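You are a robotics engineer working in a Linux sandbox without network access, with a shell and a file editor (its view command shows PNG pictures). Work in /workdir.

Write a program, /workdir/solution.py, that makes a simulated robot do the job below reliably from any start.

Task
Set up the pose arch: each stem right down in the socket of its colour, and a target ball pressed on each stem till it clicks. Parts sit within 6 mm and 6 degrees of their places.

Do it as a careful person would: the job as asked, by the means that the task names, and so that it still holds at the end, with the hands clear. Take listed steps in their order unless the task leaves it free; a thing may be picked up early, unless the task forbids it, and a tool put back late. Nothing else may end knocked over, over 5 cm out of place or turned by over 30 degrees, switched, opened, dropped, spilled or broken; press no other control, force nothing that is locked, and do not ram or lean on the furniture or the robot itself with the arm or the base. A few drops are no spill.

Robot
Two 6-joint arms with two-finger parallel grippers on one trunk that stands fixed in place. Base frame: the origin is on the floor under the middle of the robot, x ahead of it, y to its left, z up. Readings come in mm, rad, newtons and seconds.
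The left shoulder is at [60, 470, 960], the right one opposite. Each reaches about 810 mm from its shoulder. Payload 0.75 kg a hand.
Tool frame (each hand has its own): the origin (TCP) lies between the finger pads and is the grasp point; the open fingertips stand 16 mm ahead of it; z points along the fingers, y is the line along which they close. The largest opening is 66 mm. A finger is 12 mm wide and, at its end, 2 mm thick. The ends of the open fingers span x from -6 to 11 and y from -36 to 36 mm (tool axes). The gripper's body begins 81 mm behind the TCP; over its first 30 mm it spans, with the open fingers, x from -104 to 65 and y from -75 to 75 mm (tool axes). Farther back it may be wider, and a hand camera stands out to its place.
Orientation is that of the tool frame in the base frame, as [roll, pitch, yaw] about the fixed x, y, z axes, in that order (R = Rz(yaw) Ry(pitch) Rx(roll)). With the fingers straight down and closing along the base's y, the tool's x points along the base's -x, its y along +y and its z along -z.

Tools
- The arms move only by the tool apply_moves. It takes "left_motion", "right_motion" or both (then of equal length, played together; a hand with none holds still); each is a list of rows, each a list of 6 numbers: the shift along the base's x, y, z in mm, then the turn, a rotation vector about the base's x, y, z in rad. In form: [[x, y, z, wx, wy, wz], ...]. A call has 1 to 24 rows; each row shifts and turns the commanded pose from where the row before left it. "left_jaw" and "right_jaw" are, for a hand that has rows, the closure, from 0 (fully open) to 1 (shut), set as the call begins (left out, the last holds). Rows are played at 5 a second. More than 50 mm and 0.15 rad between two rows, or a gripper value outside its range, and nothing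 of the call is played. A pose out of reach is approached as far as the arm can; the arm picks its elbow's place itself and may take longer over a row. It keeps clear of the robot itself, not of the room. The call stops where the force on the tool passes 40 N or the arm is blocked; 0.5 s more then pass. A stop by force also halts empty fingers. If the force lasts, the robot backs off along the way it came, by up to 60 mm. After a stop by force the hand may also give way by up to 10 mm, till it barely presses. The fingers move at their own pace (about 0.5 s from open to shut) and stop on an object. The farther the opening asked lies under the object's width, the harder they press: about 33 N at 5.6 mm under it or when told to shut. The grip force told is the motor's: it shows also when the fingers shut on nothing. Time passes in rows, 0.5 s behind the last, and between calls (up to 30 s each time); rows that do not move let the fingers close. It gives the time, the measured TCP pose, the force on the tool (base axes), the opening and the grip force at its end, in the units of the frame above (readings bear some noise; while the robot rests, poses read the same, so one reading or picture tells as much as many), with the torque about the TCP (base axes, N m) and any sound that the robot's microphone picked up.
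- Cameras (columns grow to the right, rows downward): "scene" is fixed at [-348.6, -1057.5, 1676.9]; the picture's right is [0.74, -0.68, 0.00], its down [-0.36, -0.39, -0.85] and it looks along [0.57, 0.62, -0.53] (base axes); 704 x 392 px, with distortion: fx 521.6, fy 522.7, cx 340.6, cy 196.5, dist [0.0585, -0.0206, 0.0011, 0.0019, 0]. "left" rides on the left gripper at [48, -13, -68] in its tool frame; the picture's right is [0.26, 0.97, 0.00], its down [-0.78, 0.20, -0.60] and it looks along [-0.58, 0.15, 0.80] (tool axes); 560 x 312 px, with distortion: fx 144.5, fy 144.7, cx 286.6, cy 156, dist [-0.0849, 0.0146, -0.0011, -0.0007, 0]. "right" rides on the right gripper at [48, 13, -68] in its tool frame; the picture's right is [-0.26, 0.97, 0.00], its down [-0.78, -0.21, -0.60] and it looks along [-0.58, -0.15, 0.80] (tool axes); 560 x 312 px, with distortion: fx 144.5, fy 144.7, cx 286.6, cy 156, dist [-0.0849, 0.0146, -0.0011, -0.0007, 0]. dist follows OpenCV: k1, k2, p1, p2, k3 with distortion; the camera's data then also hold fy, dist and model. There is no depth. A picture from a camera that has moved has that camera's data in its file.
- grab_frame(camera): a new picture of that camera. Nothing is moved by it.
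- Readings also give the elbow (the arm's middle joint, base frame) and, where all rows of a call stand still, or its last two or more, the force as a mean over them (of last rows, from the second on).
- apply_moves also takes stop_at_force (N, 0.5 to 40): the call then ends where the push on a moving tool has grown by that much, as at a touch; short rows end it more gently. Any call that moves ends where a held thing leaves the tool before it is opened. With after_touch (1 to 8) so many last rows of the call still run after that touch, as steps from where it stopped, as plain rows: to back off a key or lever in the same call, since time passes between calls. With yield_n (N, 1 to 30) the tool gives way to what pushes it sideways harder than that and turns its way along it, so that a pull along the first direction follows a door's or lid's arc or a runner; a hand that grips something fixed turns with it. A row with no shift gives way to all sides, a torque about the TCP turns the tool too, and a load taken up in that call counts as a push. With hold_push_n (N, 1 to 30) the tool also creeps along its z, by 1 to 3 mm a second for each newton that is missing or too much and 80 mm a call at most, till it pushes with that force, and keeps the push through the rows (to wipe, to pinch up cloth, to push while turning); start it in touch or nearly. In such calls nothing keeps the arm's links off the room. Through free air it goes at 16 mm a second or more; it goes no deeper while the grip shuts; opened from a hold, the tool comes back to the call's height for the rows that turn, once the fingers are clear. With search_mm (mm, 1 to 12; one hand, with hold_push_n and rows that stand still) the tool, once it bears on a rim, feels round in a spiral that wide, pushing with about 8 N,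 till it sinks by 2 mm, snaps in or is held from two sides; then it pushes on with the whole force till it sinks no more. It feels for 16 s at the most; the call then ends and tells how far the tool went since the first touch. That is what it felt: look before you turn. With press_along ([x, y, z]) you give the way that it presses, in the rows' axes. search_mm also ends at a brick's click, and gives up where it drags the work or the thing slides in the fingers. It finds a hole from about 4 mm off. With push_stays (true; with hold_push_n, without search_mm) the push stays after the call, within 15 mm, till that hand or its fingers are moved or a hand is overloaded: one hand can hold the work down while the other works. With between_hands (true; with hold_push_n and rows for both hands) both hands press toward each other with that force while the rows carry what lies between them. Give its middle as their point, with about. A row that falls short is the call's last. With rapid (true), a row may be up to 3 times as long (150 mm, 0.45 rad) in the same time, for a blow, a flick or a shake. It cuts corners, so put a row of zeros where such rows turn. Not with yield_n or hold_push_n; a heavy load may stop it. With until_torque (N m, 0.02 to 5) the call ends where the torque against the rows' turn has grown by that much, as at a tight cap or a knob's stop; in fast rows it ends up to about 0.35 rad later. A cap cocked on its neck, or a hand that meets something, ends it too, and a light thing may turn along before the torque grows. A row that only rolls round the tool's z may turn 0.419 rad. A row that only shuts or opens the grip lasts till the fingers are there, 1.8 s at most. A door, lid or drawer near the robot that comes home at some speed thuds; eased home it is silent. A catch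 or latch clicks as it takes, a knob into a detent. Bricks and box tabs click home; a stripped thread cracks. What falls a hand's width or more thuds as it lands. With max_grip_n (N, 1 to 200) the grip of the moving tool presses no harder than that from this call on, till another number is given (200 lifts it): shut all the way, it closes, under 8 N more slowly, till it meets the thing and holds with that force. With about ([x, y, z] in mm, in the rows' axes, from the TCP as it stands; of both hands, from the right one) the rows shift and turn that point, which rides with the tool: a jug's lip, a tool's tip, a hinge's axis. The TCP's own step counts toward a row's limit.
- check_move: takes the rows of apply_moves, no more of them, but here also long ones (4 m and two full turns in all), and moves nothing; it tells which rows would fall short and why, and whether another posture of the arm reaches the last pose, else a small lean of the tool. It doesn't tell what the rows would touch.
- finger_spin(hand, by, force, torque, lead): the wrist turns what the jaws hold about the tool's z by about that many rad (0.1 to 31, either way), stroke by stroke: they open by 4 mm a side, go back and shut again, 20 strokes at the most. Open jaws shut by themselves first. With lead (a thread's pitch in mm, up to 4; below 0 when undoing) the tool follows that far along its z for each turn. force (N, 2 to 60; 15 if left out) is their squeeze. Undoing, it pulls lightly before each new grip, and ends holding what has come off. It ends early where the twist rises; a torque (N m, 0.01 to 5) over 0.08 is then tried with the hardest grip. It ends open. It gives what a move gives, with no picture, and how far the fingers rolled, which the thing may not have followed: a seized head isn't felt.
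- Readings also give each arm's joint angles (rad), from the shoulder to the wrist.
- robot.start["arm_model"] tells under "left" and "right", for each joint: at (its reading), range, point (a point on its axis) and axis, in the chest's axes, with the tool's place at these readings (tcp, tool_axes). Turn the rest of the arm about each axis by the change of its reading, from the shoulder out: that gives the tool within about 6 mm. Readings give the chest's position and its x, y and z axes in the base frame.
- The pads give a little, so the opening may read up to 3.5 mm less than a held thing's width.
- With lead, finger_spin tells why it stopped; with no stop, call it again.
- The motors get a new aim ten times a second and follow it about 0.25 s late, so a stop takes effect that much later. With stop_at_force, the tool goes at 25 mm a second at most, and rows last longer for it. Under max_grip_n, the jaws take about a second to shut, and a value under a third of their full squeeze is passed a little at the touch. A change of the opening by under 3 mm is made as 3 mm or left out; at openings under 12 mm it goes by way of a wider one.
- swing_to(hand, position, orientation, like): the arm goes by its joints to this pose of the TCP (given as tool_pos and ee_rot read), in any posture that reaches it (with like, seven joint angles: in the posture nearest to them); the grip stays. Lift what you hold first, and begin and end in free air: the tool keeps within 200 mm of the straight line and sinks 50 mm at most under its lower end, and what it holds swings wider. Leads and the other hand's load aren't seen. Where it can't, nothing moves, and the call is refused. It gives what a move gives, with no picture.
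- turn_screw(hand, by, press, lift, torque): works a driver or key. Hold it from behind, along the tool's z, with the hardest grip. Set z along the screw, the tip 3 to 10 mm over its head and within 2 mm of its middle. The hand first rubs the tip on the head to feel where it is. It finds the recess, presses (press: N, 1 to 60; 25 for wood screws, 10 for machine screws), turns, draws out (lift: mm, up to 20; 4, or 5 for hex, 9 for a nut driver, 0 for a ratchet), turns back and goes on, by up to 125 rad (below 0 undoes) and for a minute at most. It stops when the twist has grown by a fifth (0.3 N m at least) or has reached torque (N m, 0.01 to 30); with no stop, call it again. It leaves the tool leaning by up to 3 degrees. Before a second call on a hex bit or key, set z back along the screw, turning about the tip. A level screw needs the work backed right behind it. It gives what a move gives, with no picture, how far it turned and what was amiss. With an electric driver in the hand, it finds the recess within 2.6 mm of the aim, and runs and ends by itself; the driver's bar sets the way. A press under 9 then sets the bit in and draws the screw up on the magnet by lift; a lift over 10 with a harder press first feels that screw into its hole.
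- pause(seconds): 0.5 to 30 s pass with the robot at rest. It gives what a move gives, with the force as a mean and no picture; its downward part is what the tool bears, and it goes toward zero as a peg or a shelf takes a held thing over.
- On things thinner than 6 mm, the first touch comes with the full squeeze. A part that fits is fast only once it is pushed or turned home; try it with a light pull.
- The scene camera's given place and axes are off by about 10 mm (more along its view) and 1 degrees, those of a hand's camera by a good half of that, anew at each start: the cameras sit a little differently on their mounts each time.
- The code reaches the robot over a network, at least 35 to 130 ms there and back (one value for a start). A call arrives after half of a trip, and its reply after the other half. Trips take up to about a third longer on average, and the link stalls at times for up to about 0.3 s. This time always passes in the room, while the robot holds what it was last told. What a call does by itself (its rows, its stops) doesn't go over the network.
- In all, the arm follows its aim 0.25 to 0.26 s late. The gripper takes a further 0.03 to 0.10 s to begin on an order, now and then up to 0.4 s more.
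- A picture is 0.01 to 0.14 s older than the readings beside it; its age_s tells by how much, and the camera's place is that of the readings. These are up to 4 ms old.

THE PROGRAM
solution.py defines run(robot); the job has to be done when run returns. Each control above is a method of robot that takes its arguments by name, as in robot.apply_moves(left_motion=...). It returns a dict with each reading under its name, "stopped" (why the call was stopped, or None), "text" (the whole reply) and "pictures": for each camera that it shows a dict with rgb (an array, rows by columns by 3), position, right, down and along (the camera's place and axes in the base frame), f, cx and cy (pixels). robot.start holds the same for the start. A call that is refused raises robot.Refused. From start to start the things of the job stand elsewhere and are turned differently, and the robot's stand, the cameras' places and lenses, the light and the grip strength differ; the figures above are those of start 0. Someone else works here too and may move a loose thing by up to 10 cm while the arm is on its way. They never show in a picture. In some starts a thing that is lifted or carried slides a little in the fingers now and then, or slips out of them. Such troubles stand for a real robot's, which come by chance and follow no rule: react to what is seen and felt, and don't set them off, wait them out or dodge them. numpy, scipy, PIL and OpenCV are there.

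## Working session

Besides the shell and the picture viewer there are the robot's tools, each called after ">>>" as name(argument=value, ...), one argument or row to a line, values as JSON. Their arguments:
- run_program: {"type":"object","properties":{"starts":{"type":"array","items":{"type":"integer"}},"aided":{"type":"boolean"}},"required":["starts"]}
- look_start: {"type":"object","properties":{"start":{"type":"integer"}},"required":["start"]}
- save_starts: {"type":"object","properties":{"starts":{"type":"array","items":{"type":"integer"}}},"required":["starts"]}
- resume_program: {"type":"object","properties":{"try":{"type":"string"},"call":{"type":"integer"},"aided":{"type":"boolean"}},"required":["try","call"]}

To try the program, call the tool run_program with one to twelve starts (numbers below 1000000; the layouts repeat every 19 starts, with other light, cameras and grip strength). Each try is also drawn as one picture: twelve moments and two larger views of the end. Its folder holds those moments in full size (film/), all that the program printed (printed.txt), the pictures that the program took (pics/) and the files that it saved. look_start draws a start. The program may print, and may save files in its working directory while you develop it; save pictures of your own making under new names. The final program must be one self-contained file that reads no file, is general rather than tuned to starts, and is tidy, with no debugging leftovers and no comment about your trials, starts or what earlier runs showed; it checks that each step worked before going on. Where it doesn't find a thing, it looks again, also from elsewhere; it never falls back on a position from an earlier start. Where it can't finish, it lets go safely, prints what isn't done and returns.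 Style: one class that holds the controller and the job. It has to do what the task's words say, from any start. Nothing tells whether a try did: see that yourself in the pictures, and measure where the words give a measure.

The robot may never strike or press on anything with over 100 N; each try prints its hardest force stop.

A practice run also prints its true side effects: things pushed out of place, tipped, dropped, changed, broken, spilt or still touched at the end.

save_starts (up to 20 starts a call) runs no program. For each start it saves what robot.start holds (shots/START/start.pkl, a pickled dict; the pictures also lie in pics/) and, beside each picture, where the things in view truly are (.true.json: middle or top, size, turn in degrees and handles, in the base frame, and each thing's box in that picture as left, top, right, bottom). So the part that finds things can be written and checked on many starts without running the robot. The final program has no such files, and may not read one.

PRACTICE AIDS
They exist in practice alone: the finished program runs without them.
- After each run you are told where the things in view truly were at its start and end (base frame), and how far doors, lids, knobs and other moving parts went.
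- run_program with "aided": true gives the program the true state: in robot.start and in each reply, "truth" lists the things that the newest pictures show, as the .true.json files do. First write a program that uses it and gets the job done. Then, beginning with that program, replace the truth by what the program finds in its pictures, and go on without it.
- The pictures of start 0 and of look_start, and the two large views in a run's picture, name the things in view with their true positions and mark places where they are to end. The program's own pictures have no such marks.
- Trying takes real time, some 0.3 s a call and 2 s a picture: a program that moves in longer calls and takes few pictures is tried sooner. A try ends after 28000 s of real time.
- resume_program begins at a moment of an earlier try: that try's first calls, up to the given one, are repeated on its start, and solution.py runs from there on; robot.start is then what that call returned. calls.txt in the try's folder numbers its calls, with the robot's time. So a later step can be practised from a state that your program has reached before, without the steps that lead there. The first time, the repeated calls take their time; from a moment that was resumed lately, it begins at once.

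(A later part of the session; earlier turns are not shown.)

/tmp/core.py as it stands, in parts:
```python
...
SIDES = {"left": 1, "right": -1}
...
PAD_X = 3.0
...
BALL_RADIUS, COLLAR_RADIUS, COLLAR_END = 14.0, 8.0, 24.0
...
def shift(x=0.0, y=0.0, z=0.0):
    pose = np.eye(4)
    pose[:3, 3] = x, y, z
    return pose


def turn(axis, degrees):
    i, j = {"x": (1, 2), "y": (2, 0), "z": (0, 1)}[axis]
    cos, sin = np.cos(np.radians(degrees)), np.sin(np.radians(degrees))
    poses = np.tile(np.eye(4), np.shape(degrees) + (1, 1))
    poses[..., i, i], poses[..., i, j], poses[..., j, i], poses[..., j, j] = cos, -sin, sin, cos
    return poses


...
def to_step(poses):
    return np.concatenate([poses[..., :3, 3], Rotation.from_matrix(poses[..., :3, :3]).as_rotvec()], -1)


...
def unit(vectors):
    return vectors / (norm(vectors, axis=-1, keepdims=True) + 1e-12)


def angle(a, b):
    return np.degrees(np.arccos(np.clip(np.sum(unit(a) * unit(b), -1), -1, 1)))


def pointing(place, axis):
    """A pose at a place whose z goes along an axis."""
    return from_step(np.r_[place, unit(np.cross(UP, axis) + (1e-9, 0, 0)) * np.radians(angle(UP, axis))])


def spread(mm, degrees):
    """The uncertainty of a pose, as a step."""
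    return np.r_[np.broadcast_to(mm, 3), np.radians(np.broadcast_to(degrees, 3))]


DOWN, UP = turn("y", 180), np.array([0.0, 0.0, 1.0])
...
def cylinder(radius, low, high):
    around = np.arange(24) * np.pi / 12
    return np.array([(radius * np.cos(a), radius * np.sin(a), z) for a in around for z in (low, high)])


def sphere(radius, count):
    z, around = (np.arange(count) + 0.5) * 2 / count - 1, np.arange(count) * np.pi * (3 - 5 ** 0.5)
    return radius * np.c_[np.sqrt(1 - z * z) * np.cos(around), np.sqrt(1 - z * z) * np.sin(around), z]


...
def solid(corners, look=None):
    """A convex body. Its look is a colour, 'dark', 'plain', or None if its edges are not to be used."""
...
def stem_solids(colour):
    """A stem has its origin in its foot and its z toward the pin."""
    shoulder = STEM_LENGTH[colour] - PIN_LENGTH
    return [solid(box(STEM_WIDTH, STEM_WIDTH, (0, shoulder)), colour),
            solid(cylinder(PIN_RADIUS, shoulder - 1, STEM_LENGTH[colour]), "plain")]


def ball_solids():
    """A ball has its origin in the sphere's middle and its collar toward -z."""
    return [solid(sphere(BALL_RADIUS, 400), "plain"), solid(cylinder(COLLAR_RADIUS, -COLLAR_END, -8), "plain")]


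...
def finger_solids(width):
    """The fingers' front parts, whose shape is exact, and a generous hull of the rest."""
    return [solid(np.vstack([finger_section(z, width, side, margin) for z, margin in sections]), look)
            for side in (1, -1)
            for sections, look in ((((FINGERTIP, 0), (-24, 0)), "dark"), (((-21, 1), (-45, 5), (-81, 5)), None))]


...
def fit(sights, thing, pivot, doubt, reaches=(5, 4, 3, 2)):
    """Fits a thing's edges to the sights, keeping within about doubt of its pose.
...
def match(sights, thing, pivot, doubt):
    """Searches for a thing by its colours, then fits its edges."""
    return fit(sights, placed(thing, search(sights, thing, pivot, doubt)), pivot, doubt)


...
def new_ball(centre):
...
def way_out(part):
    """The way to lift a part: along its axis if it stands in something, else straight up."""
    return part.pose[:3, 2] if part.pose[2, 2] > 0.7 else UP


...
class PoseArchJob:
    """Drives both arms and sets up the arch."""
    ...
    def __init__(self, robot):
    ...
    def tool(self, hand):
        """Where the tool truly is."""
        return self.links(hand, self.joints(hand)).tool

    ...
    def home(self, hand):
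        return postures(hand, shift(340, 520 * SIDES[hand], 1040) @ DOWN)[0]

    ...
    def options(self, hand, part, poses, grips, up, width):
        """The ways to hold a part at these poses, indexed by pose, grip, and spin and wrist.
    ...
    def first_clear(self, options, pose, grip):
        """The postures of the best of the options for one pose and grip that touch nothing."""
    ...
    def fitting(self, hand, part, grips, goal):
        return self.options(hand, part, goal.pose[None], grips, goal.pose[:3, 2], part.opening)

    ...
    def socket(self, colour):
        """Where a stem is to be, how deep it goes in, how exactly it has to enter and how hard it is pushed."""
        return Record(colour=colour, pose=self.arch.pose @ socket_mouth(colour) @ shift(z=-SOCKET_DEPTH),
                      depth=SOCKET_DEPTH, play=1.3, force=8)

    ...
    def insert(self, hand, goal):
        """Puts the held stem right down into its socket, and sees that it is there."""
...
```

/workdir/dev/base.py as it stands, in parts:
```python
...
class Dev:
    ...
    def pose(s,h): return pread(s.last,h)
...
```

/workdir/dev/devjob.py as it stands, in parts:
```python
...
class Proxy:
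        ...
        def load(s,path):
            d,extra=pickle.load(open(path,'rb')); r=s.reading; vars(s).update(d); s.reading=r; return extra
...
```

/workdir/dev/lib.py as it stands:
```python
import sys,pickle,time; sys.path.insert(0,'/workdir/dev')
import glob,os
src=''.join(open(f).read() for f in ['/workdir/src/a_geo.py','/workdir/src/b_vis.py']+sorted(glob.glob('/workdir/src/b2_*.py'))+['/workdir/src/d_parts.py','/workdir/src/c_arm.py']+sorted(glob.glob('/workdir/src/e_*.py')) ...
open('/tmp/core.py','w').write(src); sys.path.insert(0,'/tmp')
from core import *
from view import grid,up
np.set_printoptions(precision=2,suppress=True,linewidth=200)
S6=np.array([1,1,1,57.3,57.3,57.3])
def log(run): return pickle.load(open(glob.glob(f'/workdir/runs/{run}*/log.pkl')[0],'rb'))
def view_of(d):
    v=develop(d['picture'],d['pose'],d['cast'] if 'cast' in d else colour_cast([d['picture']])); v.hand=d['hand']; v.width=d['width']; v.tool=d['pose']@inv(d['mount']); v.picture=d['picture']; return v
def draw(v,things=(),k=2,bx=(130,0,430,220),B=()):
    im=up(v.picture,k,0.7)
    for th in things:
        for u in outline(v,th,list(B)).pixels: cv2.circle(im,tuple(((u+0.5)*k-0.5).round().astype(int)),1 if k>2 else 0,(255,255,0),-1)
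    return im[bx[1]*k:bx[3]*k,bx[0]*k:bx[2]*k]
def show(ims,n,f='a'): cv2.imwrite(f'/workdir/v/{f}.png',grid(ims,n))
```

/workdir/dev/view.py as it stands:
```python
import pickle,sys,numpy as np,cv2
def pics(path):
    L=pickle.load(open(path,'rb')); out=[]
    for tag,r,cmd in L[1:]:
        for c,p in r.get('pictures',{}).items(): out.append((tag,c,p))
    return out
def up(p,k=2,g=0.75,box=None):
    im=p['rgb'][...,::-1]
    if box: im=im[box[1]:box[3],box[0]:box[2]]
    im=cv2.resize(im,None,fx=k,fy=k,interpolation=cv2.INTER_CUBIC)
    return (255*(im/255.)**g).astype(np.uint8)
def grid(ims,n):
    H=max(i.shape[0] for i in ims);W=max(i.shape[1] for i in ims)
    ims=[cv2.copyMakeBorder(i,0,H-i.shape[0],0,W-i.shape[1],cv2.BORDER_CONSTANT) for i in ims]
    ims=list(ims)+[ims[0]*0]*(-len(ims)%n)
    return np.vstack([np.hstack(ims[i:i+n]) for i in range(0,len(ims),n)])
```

```bash
cd /workdir; cat >> dev/lib.py <<'E'
def job_at(d):
    """A job object with the state logged beside a view."""
    J=PoseArchJob.__new__(PoseArchJob)
    class R: pass
    r=R(); r.start=pickle.load(open(sorted(glob.glob('/workdir/shots/*/start.pkl'))[0],'rb')); J.__init__(r)
    J.table=d['table']; J.arch.pose=d['arch']; J.rack.pose=d['rack']; J.plate.pose=d['arch']@shift(-140,-280); J.leaflet.pose=d['arch']@shift(160,-50)@turn('z',8)
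    a=J.arms[d['hand']]; a.offsets=d['offsets']; a.mount=d['mount']; a.cast=d['cast']; a.grip=d['grip']
    J.joints=lambda hand: d['joints'] if hand==d['hand'] else J.home(hand)
    J.width=lambda hand: d['width'] if hand==d['hand'] else 66
    for n,s,p in d['things']:
        if n=='ball':
            b=new_ball(np.zeros(3)); b.pose,b.state=p,s; J.balls.append(b)
        else:
            b=J.stems[n.split()[0]]; b.pose,b.state=p,s
        if s=='held': a.load=b
    return J
E
cat > /tmp/q6.py <<'E'
import sys; sys.path.insert(0,'/workdir/dev')
from lib import *
V,M=log('019_start5')
d=[d for d in V if d['call']>374 and d['by'][0]=='take'][0]; print(d['call'])
J=job_at(d); s=J.stems['blue']; print(inv(J.arch.pose)@s.pose); goal=J.socket('blue')
grips=s.grips[s.quality>0]
for hand in SIDES:
    t=J.options(hand,s,s.pose[None],grips,way_out(s),s.opening); f=J.fitting(hand,s,grips,goal)
    print(hand,t.merit[0].max(1),f.merit[0].max(1))
    print([J.first_clear(t,0,k) is not None for k in range(len(grips))],[J.first_clear(f,0,k) is not None for k in range(len(grips))])
E
python /tmp/q6.py; grep "found blue" runs/019_start5/printed.txt
```

```text
377
[[   0.      0.5    -0.87 -130.15]
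 [  -0.     -0.87   -0.5    61.36]
 [  -1.      0.     -0.      6.34]
 [   0.      0.      0.      1.  ]]
left [-1.  -1.  -1.  -1.  -1.   0.3 -1.   0.3 -1.   0.3] [-1.   -1.    0.24  0.26  0.3   0.3   0.3   0.3   0.29  0.3 ]
[False, False, False, False, False, False, False, False, False, False] [False, False, False, False, False, False, False, False, False, False]
right [-1.   -1.   -1.   -1.   -1.    0.3  -1.    0.3  -1.    0.26] [0.3  0.3  0.3  0.3  0.25 0.25 0.25 0.25 0.18 0.19]
[False, False, False, False, False, False, False, False, False, False] [True, True, True, True, True, True, True, True, False, False]
  found blue stem [(array([167.,   9.]), array([191.,  15.])), (array([169.,  11.]), array([193.,  17.])), (array([166.,   8.]), array([191.,  18.])), (array([166.,   8.]), array([191.,  18.]))] [-136.55   48.15    4.81   70.15  -71.04   71.05]
```

```bash
cd /workdir; cat > /tmp/q7.py <<'E'
import sys; sys.path.insert(0,'/workdir/dev')
from lib import *
V,M=log('019_start5')
ims=[]
for i,d in enumerate(V):
    if d['load'] and 'stem' in d['load'] and d['call']<225 and d['by'][0] in('take','insert'):
        v=view_of(d); tool=v.tool; c=d['load'].split()[0]
        things=[Record(solids=stem_solids(c),pose=tool@d['grip'])]
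        im=draw(v,things,3,(220,50,350,260),[Record(solids=finger_solids(d['width']),pose=tool)]).copy()
        cv2.putText(im,'%d %s'%(d['call'],d['by'][0]),(5,20),0,0.7,(255,255,255),2); ims.append(im)
show([cv2.resize(i,None,fx=.68,fy=.68,interpolation=cv2.INTER_AREA) for i in ims],6)
E
python /tmp/q7.py
```

```text
(no output)
```

View /workdir/v/a.png

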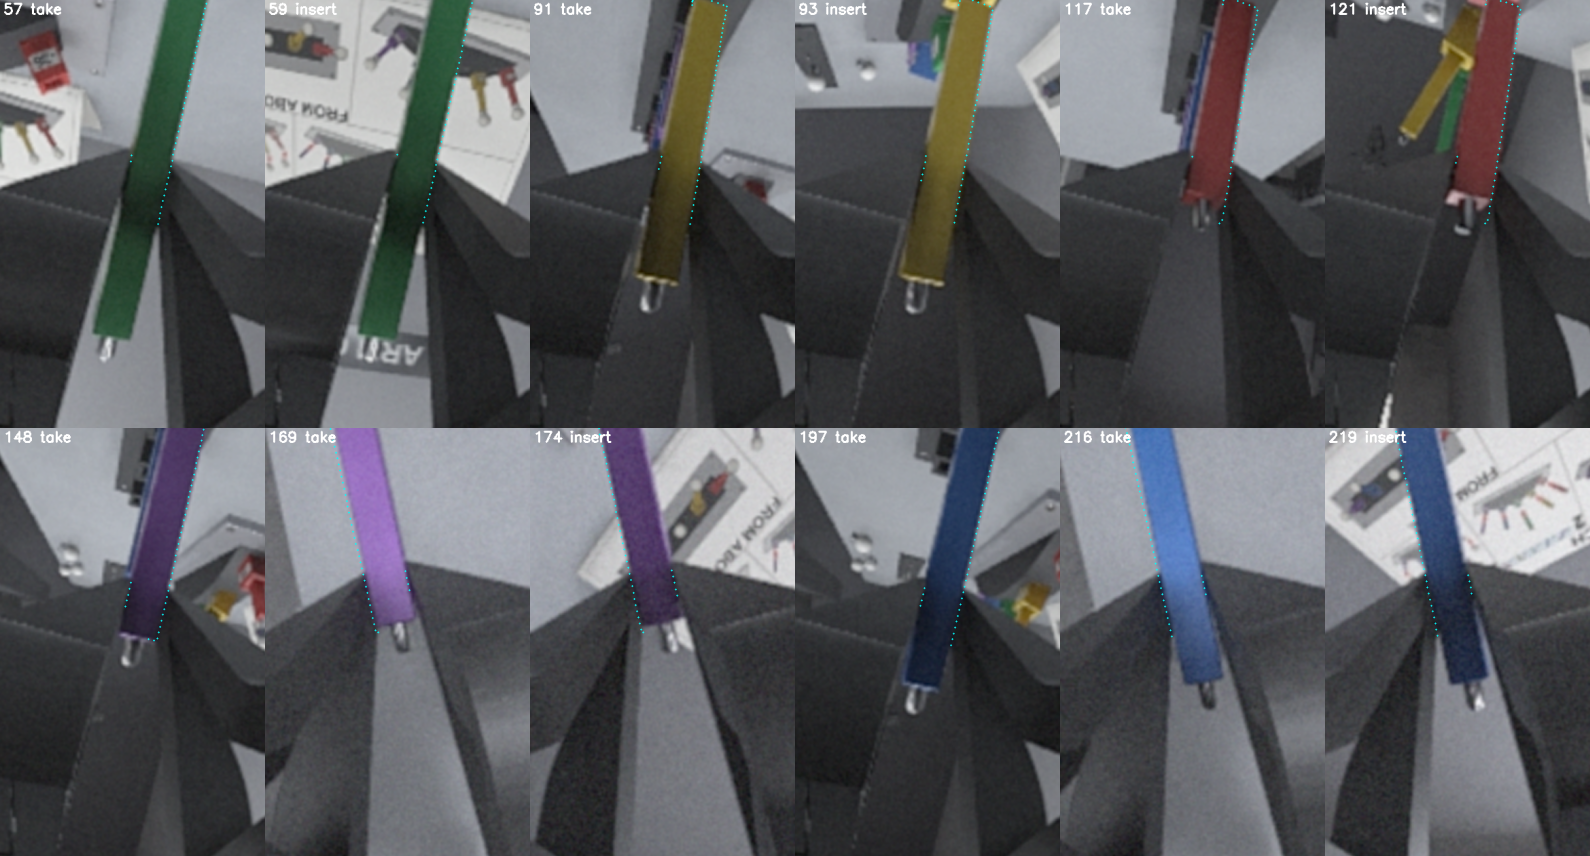

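```bash
cd /workdir; cat > /tmp/q7.py <<'E'
import sys; sys.path.insert(0,'/workdir/dev')
from lib import *
ims=[]
for run in ('019_start5','019_start0','019_start13'):
  V,M=log(run); n=0
  for i,d in enumerate(V):
    if d['load']=='ball' and d['by'][0] in('take',) and n<5:
        n+=1
        v=view_of(d); tool=v.tool
        things=[Record(solids=ball_solids(),pose=tool@d['grip'])]
        im=draw(v,things,4,(245,95,325,195),[Record(solids=finger_solids(d['width'])[::2],pose=tool)]).copy()
        cv2.putText(im,'%d %.0f'%(d['call'],angle(-d['grip'][:3,2],UP)),(5,20),0,0.7,(255,255,255),2); ims.append(im)
show(ims,5)
E
python /tmp/q7.py
```

```text
(no output)
```

View /workdir/v/a.png

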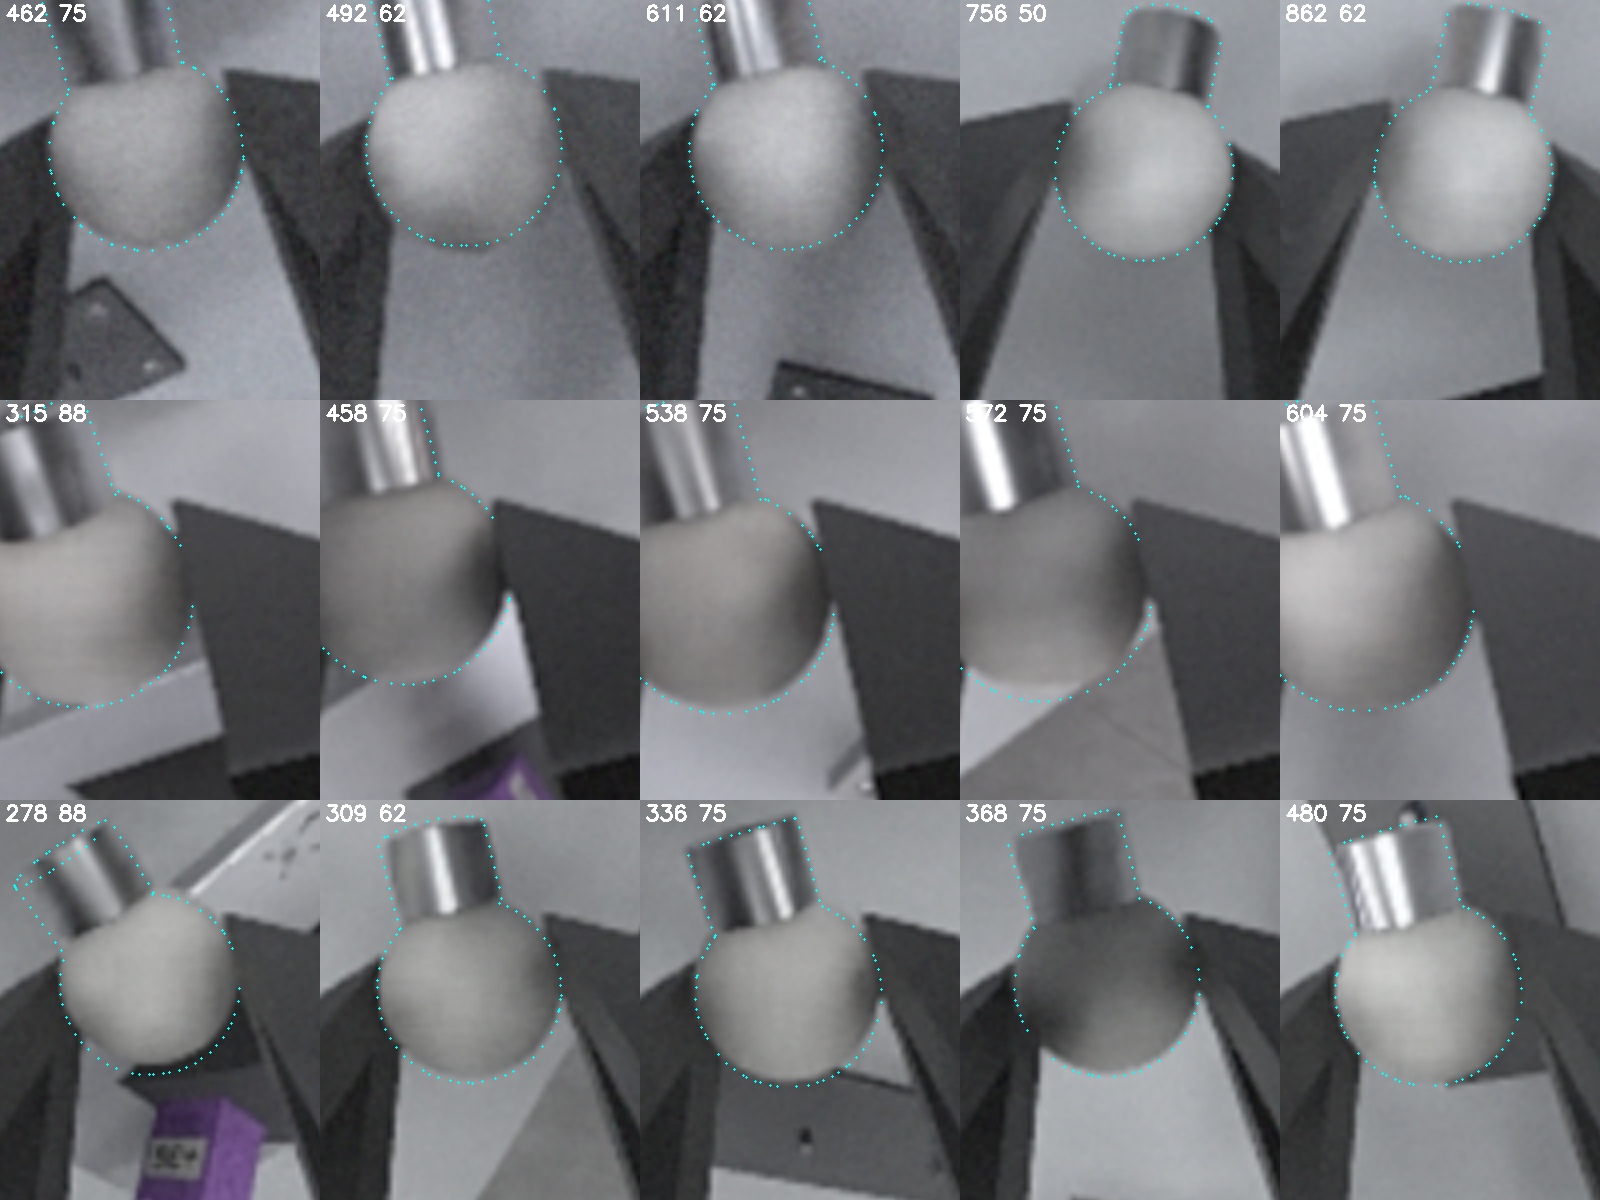

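```bash
cd /workdir; cat > /tmp/q8.py <<'E'
import sys; sys.path.insert(0,'/workdir/dev')
from lib import *
def bs(): return [solid(sphere(BALL_RADIUS, 400), "plain"), solid(cylinder(COLLAR_RADIUS, -COLLAR_END, -11.6), "plain")]
for run in ('019_start5','019_start0','019_start13'):
  V,M=log(run); print(run)
  for i,d in enumerate(V):
    if d['load']=='ball' and d['by'][0] in('take',):
        grip=d['grip']; out=[]
        for e in (d,V[i+1],V[min(i+4,len(V)-1)]):
            if e['load']!='ball': continue
            v=view_of(e); tool=v.tool; B=[Record(solids=finger_solids(d['width'])[::2],pose=tool)]
            ray=unit((grip[:3,3]-e['mount'][:3,3])*(1,0,1))
            pivot=tool@pointing(grip[:3,3],ray)
            for S in (bs(),):
                held=Record(solids=S,pose=tool@grip)
                f=fit([(v,B)],held,pivot,spread((2,0.2,0.15),(1,6,1)),(4,3,2,2))
                st=to_step(inv(pivot)@f.pose@inv(held.pose)@pivot)*S6
                out.append('%.2f p%5.1f y%5.1f r%5.1f rot%5.1f%6.1f%5.1f'%(f.share,*st))
        print(d['call'],'%3.0f'%angle(-grip[:3,2],UP),' | '.join(out))
E
python /tmp/q8.py
```

```text
019_start5
462  75 0.75 p  0.2 y  0.2 r  0.2 rot  0.2   3.8  0.9 | 0.73 p  0.2 y  0.1 r  0.2 rot  0.1   1.4  0.5 | 0.80 p  0.2 y  0.1 r  0.1 rot  0.1   0.6  0.5
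492  62 0.70 p -1.2 y  0.0 r  0.1 rot  0.0  -1.8  0.3 | 0.72 p -1.1 y  0.0 r -0.0 rot  0.0   0.9 -0.8 | 0.81 p -1.2 y  0.1 r  0.1 rot  0.1   0.7  0.2
611  62 0.66 p -1.1 y  0.4 r  0.1 rot  0.1  -7.0 -0.2 | 0.73 p -1.0 y  0.2 r  0.1 rot  0.1   0.1  0.7 | 0.79 p -0.9 y  0.2 r  0.1 rot -0.1  -5.0  0.9
756  50 0.57 p -0.7 y -0.2 r  0.1 rot -0.0   0.3  0.2 | 0.88 p  0.3 y -0.1 r  0.2 rot -0.6  -6.5  1.8 | 0.84 p  0.2 y -0.1 r  0.2 rot -0.3  -6.5  0.8
862  62 0.54 p -0.0 y -0.1 r  0.1 rot  0.1  -3.3 -0.6 | 0.67 p  0.6 y -0.0 r  0.0 rot -0.1   2.8  0.9 | 0.85 p  0.7 y -0.0 r  0.0 rot  0.0  -6.9  0.0
987  62 0.74 p -0.1 y -0.0 r  0.2 rot  0.1  -5.9 -0.2 | 0.78 p  0.2 y  0.0 r  0.0 rot  0.1   1.8  1.1 | 0.78 p  0.2 y  0.0 r  0.0 rot  0.0  -8.2  0.2
1024  62 0.75 p  0.9 y -0.1 r -0.2 rot -0.2  -4.4  2.3 | 0.78 p  0.9 y -0.0 r -0.1 rot -0.2  -5.1  2.4 | 0.74 p  0.8 y -0.1 r -0.1 rot -0.1  -3.7  2.8
1131  75 0.55 p  1.0 y  0.3 r  0.1 rot  0.1   3.3  0.3 | 0.55 p  0.4 y  0.4 r  0.2 rot  0.1   3.2  0.3 | 0.62 p  0.4 y  0.4 r  0.2 rot  0.0   3.3 -0.0
1225  75 0.73 p  0.2 y  0.2 r  0.1 rot  0.1   1.9  0.5 | 0.79 p  0.2 y  0.1 r  0.1 rot  0.2  -0.4  0.9 | 0.75 p  0.2 y  0.1 r  0.1 rot  0.1  -0.2  0.7
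1333  75 0.67 p -0.2 y  0.1 r  0.1 rot  0.1   2.0  0.3 | 0.74 p -0.1 y  0.2 r  0.1 rot  0.2   1.6  0.6 | 0.72 p -0.1 y  0.1 r  0.1 rot  0.2   1.0  0.8
1442  75 0.69 p  0.4 y  0.1 r  0.1 rot  0.1   4.8  0.1 | 0.73 p  0.5 y  0.2 r  0.1 rot -0.1   5.5 -0.4 | 0.76 p  0.5 y  0.1 r  0.1 rot -0.2   2.3 -0.9
1550  62 0.79 p -0.1 y  0.0 r  0.1 rot  0.0  -2.2  0.6 | 0.71 p  0.5 y -0.1 r  0.0 rot -0.1  -1.0  1.3 | 0.62 p  0.5 y -0.1 r  0.0 rot -0.1  -0.9  1.3
1664  75 0.84 p -0.2 y  0.3 r -0.1 rot -0.3   2.2 -0.7 | 0.79 p -0.2 y  0.3 r -0.1 rot  0.1  -1.0  1.2 | 0.83 p -0.3 y  0.3 r -0.1 rot  0.3  -0.7  1.4
019_start0
315  88 0.67 p -0.2 y  0.2 r  0.2 rot  0.1  -2.8  0.0 | 0.83 p  0.0 y  0.0 r  0.5 rot  0.3  -2.9 -0.3 | 0.74 p  0.3 y  0.1 r  0.2 rot  0.6  -0.6  0.5
458  75 0.64 p  0.3 y -0.1 r  0.1 rot -0.3   1.1 -1.1 | 0.73 p  0.4 y -0.1 r  0.0 rot  0.4  -4.0  3.2 | 0.80 p  0.4 y -0.1 r  0.0 rot  0.8  -0.3  4.0
538  75 0.66 p  0.7 y -0.1 r  0.0 rot  0.6   5.4  1.8 | 0.81 p  0.6 y -0.3 r -0.0 rot  0.4  -0.3  1.1 | 0.85 p  0.6 y -0.3 r -0.0 rot  0.3  -0.1  1.5
572  75 0.64 p  0.8 y  0.1 r  0.3 rot  0.2   1.9  0.5 | 0.81 p  0.9 y  0.2 r  0.2 rot  0.5   3.9  1.0 | 0.70 p  0.9 y  0.2 r  0.2 rot  0.3   4.2  1.1
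604  75 0.57 p -0.3 y  0.2 r  0.3 rot  0.4   2.6  0.7 | 0.76 p -0.1 y  0.2 r  0.3 rot  0.4   1.3 -0.2 | 0.77 p -0.2 y  0.1 r  0.4 rot  0.4   0.9 -0.2
735  75 0.71 p  1.3 y -0.1 r  0.2 rot  0.1   3.3 -0.5 | 0.78 p  1.2 y -0.0 r  0.2 rot  0.4   6.9  1.4 | 0.71 p  1.2 y -0.0 r  0.2 rot  0.3   5.7  0.4
769  75 0.55 p  0.2 y  0.4 r  0.2 rot  0.0   4.8  0.3 | 0.46 p -0.2 y  0.1 r  0.2 rot  0.3   2.4 -0.1
794  50 0.60 p -0.6 y  0.1 r  0.1 rot -0.2  -1.2  0.4 | 0.78 p  0.2 y -0.1 r  0.2 rot -0.3  -3.8  1.5 | 0.75 p  0.2 y -0.2 r  0.2 rot -0.2  -2.8  1.3
019_start13
278  88 0.44 p -0.6 y  0.0 r -0.0 rot  0.4  -2.7  1.2 | 0.68 p  1.6 y  0.1 r  0.2 rot  0.2  -1.7  0.4 | 0.47 p  0.2 y  0.2 r -0.0 rot  0.1  -4.2  0.6
309  62 0.74 p  0.6 y  0.3 r  0.2 rot  0.2   3.0  0.7 | 0.76 p  0.5 y  0.3 r  0.2 rot  0.2   5.6  2.0 | 0.76 p  0.5 y  0.3 r  0.2 rot  0.1  -1.6  1.0
336  75 0.86 p  1.1 y  0.1 r  0.0 rot -0.2   3.1 -0.7 | 0.84 p  1.2 y  0.1 r -0.1 rot -0.1   2.6 -0.4 | 0.94 p  1.0 y  0.0 r  0.1 rot  0.0   2.0 -0.2
368  75 0.75 p  0.5 y  0.1 r  0.1 rot  0.6   2.7  1.8 | 0.76 p  0.4 y  0.1 r  0.1 rot  0.1   1.1  0.3 | 0.77 p  0.4 y  0.0 r  0.1 rot  0.0   0.6  0.1
480  75 0.76 p  0.3 y  0.1 r  0.1 rot  0.6   1.2  1.4 | 0.74 p  0.2 y  0.1 r  0.1 rot  0.2  -1.6  1.2 | 0.73 p  0.3 y  0.1 r  0.1 rot -0.0  -1.8  0.4
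526  62 0.66 p -0.4 y -0.1 r  0.1 rot  0.1  -3.0  0.8 | 0.63 p  0.2 y -0.1 r  0.1 rot  0.0  -4.1  1.1 | 0.65 p -0.0 y  0.0 r  0.0 rot -0.0  -5.7  1.0
```

```bash
cd /workdir; cat > /tmp/q9.py <<'E'
import sys; sys.path.insert(0,'/workdir/dev')
from lib import *
for run in ('019_start5','019_start0','019_start13'):
  V,M=log(run); print(run)
  for i,d in enumerate(V):
    if d['load'] and 'stem' in d['load'] and d['by'][0] in('take',):
        grip=d['grip']; out=[]; c=d['load'].split()[0]
        for e in (d,V[i+1]):
            if e['load']!=d['load']: continue
            v=view_of(e); tool=v.tool; B=[Record(solids=finger_solids(d['width'])[::2],pose=tool)]
            pivot=tool@pointing((PAD_X,0,9),unit(grip[:3,2]*(1,0,1)))
            held=Record(solids=stem_solids(c),pose=tool@grip)
            t0=time.time()
            f=match([(v,B)],held,pivot,spread((0.2,0.2,5),(0.4,4,0.5)))
            st=to_step(inv(pivot)@f.pose@inv(held.pose)@pivot)*S6
            foot=(inv(tool)@f.pose)[:3,3]-grip[:3,3]
            out.append('%.2f %d x%5.1f y%5.1f s%5.1f rot%5.1f%6.1f%5.1f'%(f.share,f.count,*st)+' foot%5.1f%5.1f%5.1f'%tuple(foot))
        print(d['call'],c[:3],'%3.0f'%angle(-grip[:3,2],UP),' | '.join(out))
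print(time.time()-t0)
E
python /tmp/q9.py
```

```text
019_start5
57 gre  57 0.84 77 x  0.1 y  0.1 s  0.2 rot  0.3  -0.5  0.1 foot -0.5  0.5  0.4 | 0.72 66 x  0.1 y  0.0 s  0.3 rot  0.2  -0.3  0.0 foot -0.5  0.3  0.3
91 yel  45 0.78 62 x  0.1 y  0.0 s  0.9 rot  0.2   0.5  0.1 foot -0.3  0.3 -1.0 | 0.82 68 x  0.1 y -0.1 s  0.7 rot -0.3   4.0  0.3 foot  2.4 -0.4 -3.6
117 red  45 0.81 52 x  0.0 y  0.1 s -6.5 rot -0.1  -4.7  0.0 foot  1.1  0.0  8.1 | 0.67 43 x -0.1 y  0.1 s -6.3 rot -0.3  -3.2 -0.1 foot  2.2 -0.2  6.9
148 pur  57 0.80 53 x  0.0 y  0.1 s  0.2 rot  0.5  -0.8  0.1 foot -0.7  0.7  0.6 | 0.83 55 x -0.0 y  0.1 s -0.2 rot  0.8  -1.0 -0.2 foot -0.5  0.9  1.0
169 pur  57 0.75 46 x  0.1 y  0.3 s -1.8 rot  0.2  -2.2 -0.1 foot  0.1  0.5  3.0 | 0.68 43 x  0.1 y  0.6 s -1.7 rot  0.1  -2.0 -0.1 foot  0.0  0.7  2.9
197 blu  57 0.82 65 x  0.0 y -0.0 s  0.0 rot  0.7  -1.4  0.2 foot -1.0  0.8  1.4 | 0.76 60 x  0.0 y  0.1 s -0.1 rot  0.6  -1.3 -0.1 foot -0.8  0.8  1.4
216 blu  57 0.80 66 x  0.1 y  0.4 s -0.1 rot -0.1  -4.2 -0.1 foot -3.1  0.4  4.1 | 0.73 61 x  0.2 y  0.5 s -0.5 rot -0.1  -4.6 -0.2 foot -3.0  0.3  4.7
368 blu  90 0.87 54 x -0.1 y  0.1 s  0.1 rot -0.4  -0.1 -0.1 foot -0.1 -0.0 -0.0 | 0.87 53 x  0.0 y  0.1 s -0.4 rot  0.1  -1.4 -0.1 foot  0.3  0.1  0.6
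382 blu  90 0.87 53 x  0.0 y -0.2 s  0.3 rot  0.3  -0.4  0.0 foot -0.3 -0.1  0.2 | 0.89 55 x  0.0 y -0.2 s  0.3 rot  0.4   0.1  0.0 foot -0.3 -0.0  0.0
397 blu  90 0.83 50 x  0.1 y -0.3 s  0.7 rot  0.2  -0.2  0.0 foot -0.7 -0.2  0.2 | 0.83 50 x  0.1 y -0.3 s  0.6 rot  0.4  -0.0  0.1 foot -0.7 -0.1  0.1
412 blu  90 0.84 53 x  0.1 y -0.3 s  0.5 rot  0.3  -0.4  0.1 foot -0.5 -0.1  0.3 | 0.81 51 x  0.1 y -0.3 s  0.4 rot  0.5  -0.4  0.1 foot -0.5 -0.1  0.2
019_start0
58 gre  57 0.77 137 x  0.1 y -0.0 s -0.2 rot  0.6  -0.0  0.8 foot  0.0  0.6  0.3 | 0.73 130 x  0.2 y -0.0 s -0.4 rot  0.3  -0.2  0.8 foot  0.1  0.3  0.5
86 yel  57 0.78 118 x  0.3 y -0.1 s -0.8 rot  0.6  -1.2 -0.3 foot -0.1  0.5  1.8 | 0.73 111 x  0.0 y -0.1 s  0.1 rot  0.4  -0.0 -0.0 foot -0.1  0.3 -0.0
123 red  65 0.93 124 x  0.0 y  0.1 s  0.2 rot -0.3  -0.5  0.2 foot -0.4 -0.2  0.4 | 0.80 106 x  0.1 y  0.1 s  0.5 rot -0.3  -0.3  0.0 foot -0.6 -0.2  0.2
150 pur  57 0.73 85 x -0.0 y  0.1 s -0.0 rot  0.0  -1.0 -0.1 foot -0.6  0.1  0.9 | 0.82 95 x -0.0 y  0.1 s  0.5 rot  0.0  -0.1 -0.6 foot -0.5  0.1 -0.2
169 pur  75 0.66 63 x  0.1 y -0.5 s  0.1 rot -1.2  -1.4  1.2 foot -0.6 -1.8  1.5 | 0.77 77 x  0.1 y -0.2 s  0.1 rot -0.7  -0.4 -0.3 foot -0.3 -1.0  0.5
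199 pur  57 0.77 86 x -0.0 y -0.4 s  0.6 rot -0.1  -0.1 -0.9 foot -0.5 -0.4 -0.2 | 0.76 84 x -0.0 y -0.4 s  0.4 rot  0.1   0.6 -1.0 foot -0.0 -0.2 -0.9
224 blu  57 0.82 113 x  0.2 y -0.0 s -0.5 rot -0.0  -0.6  0.4 foot -0.0 -0.0  1.0 | 0.85 117 x  0.0 y  0.0 s  0.1 rot  0.0   0.1 -0.7 foot  0.0 -0.0 -0.2
244 blu  75 0.73 75 x  0.2 y -0.6 s -5.6 rot -1.1  -1.3  1.2 foot  4.9 -1.9  3.1 | 0.69 73 x  0.1 y -0.2 s -5.1 rot -0.6   0.2 -0.9 foot  4.9 -0.9  1.2
019_start13
56 gre  57 0.85 83 x -0.1 y  0.2 s  0.2 rot -0.1   0.8 -0.1 foot  0.3  0.1 -1.0 | 0.83 81 x -0.0 y  0.2 s  0.2 rot -0.1   0.7 -0.0 foot  0.2  0.0 -0.8
83 yel  57 0.81 74 x  0.2 y -0.1 s  0.7 rot  1.4   0.2  0.2 foot -0.6  1.5 -0.4 | 0.79 73 x  0.0 y -0.1 s  1.0 rot  0.2   4.7  0.1 foot  1.6  0.2 -5.1
110 red  65 0.93 77 x  0.0 y  0.0 s -0.2 rot  0.2   0.2  0.0 foot  0.3  0.2 -0.1 | 0.77 63 x  0.1 y  0.0 s  0.4 rot  0.4   0.0 -0.0 foot -0.4  0.4 -0.2
142 pur  57 0.75 58 x -0.0 y  0.2 s  0.2 rot  0.0  -0.5  0.1 foot -0.5  0.2  0.3 | 0.78 59 x  0.0 y  0.2 s -0.4 rot  0.4  -1.1 -0.0 foot -0.5  0.6  1.3
167 pur  57 0.75 53 x -0.0 y -0.1 s -0.7 rot  0.4  -1.1 -0.1 foot -0.1  0.4  1.4 | 0.80 55 x  0.0 y  0.2 s  0.2 rot  0.3  -0.1  0.1 foot -0.2  0.5 -0.0
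198 blu  57 0.86 73 x  0.1 y -0.0 s -0.9 rot  0.4  -1.3  0.1 foot -0.2  0.5  1.8 | 0.78 67 x  0.0 y  0.1 s -0.2 rot  0.3  -0.5 -0.1 foot -0.2  0.4  0.6
217 blu  57 0.79 64 x  0.0 y -0.1 s  0.7 rot  0.3   0.3 -0.2 foot -0.4  0.3 -0.6 | 0.86 70 x  0.1 y  0.2 s  0.5 rot  0.0   0.4 -0.1 foot -0.2  0.2 -0.6
0.04294562339782715
```

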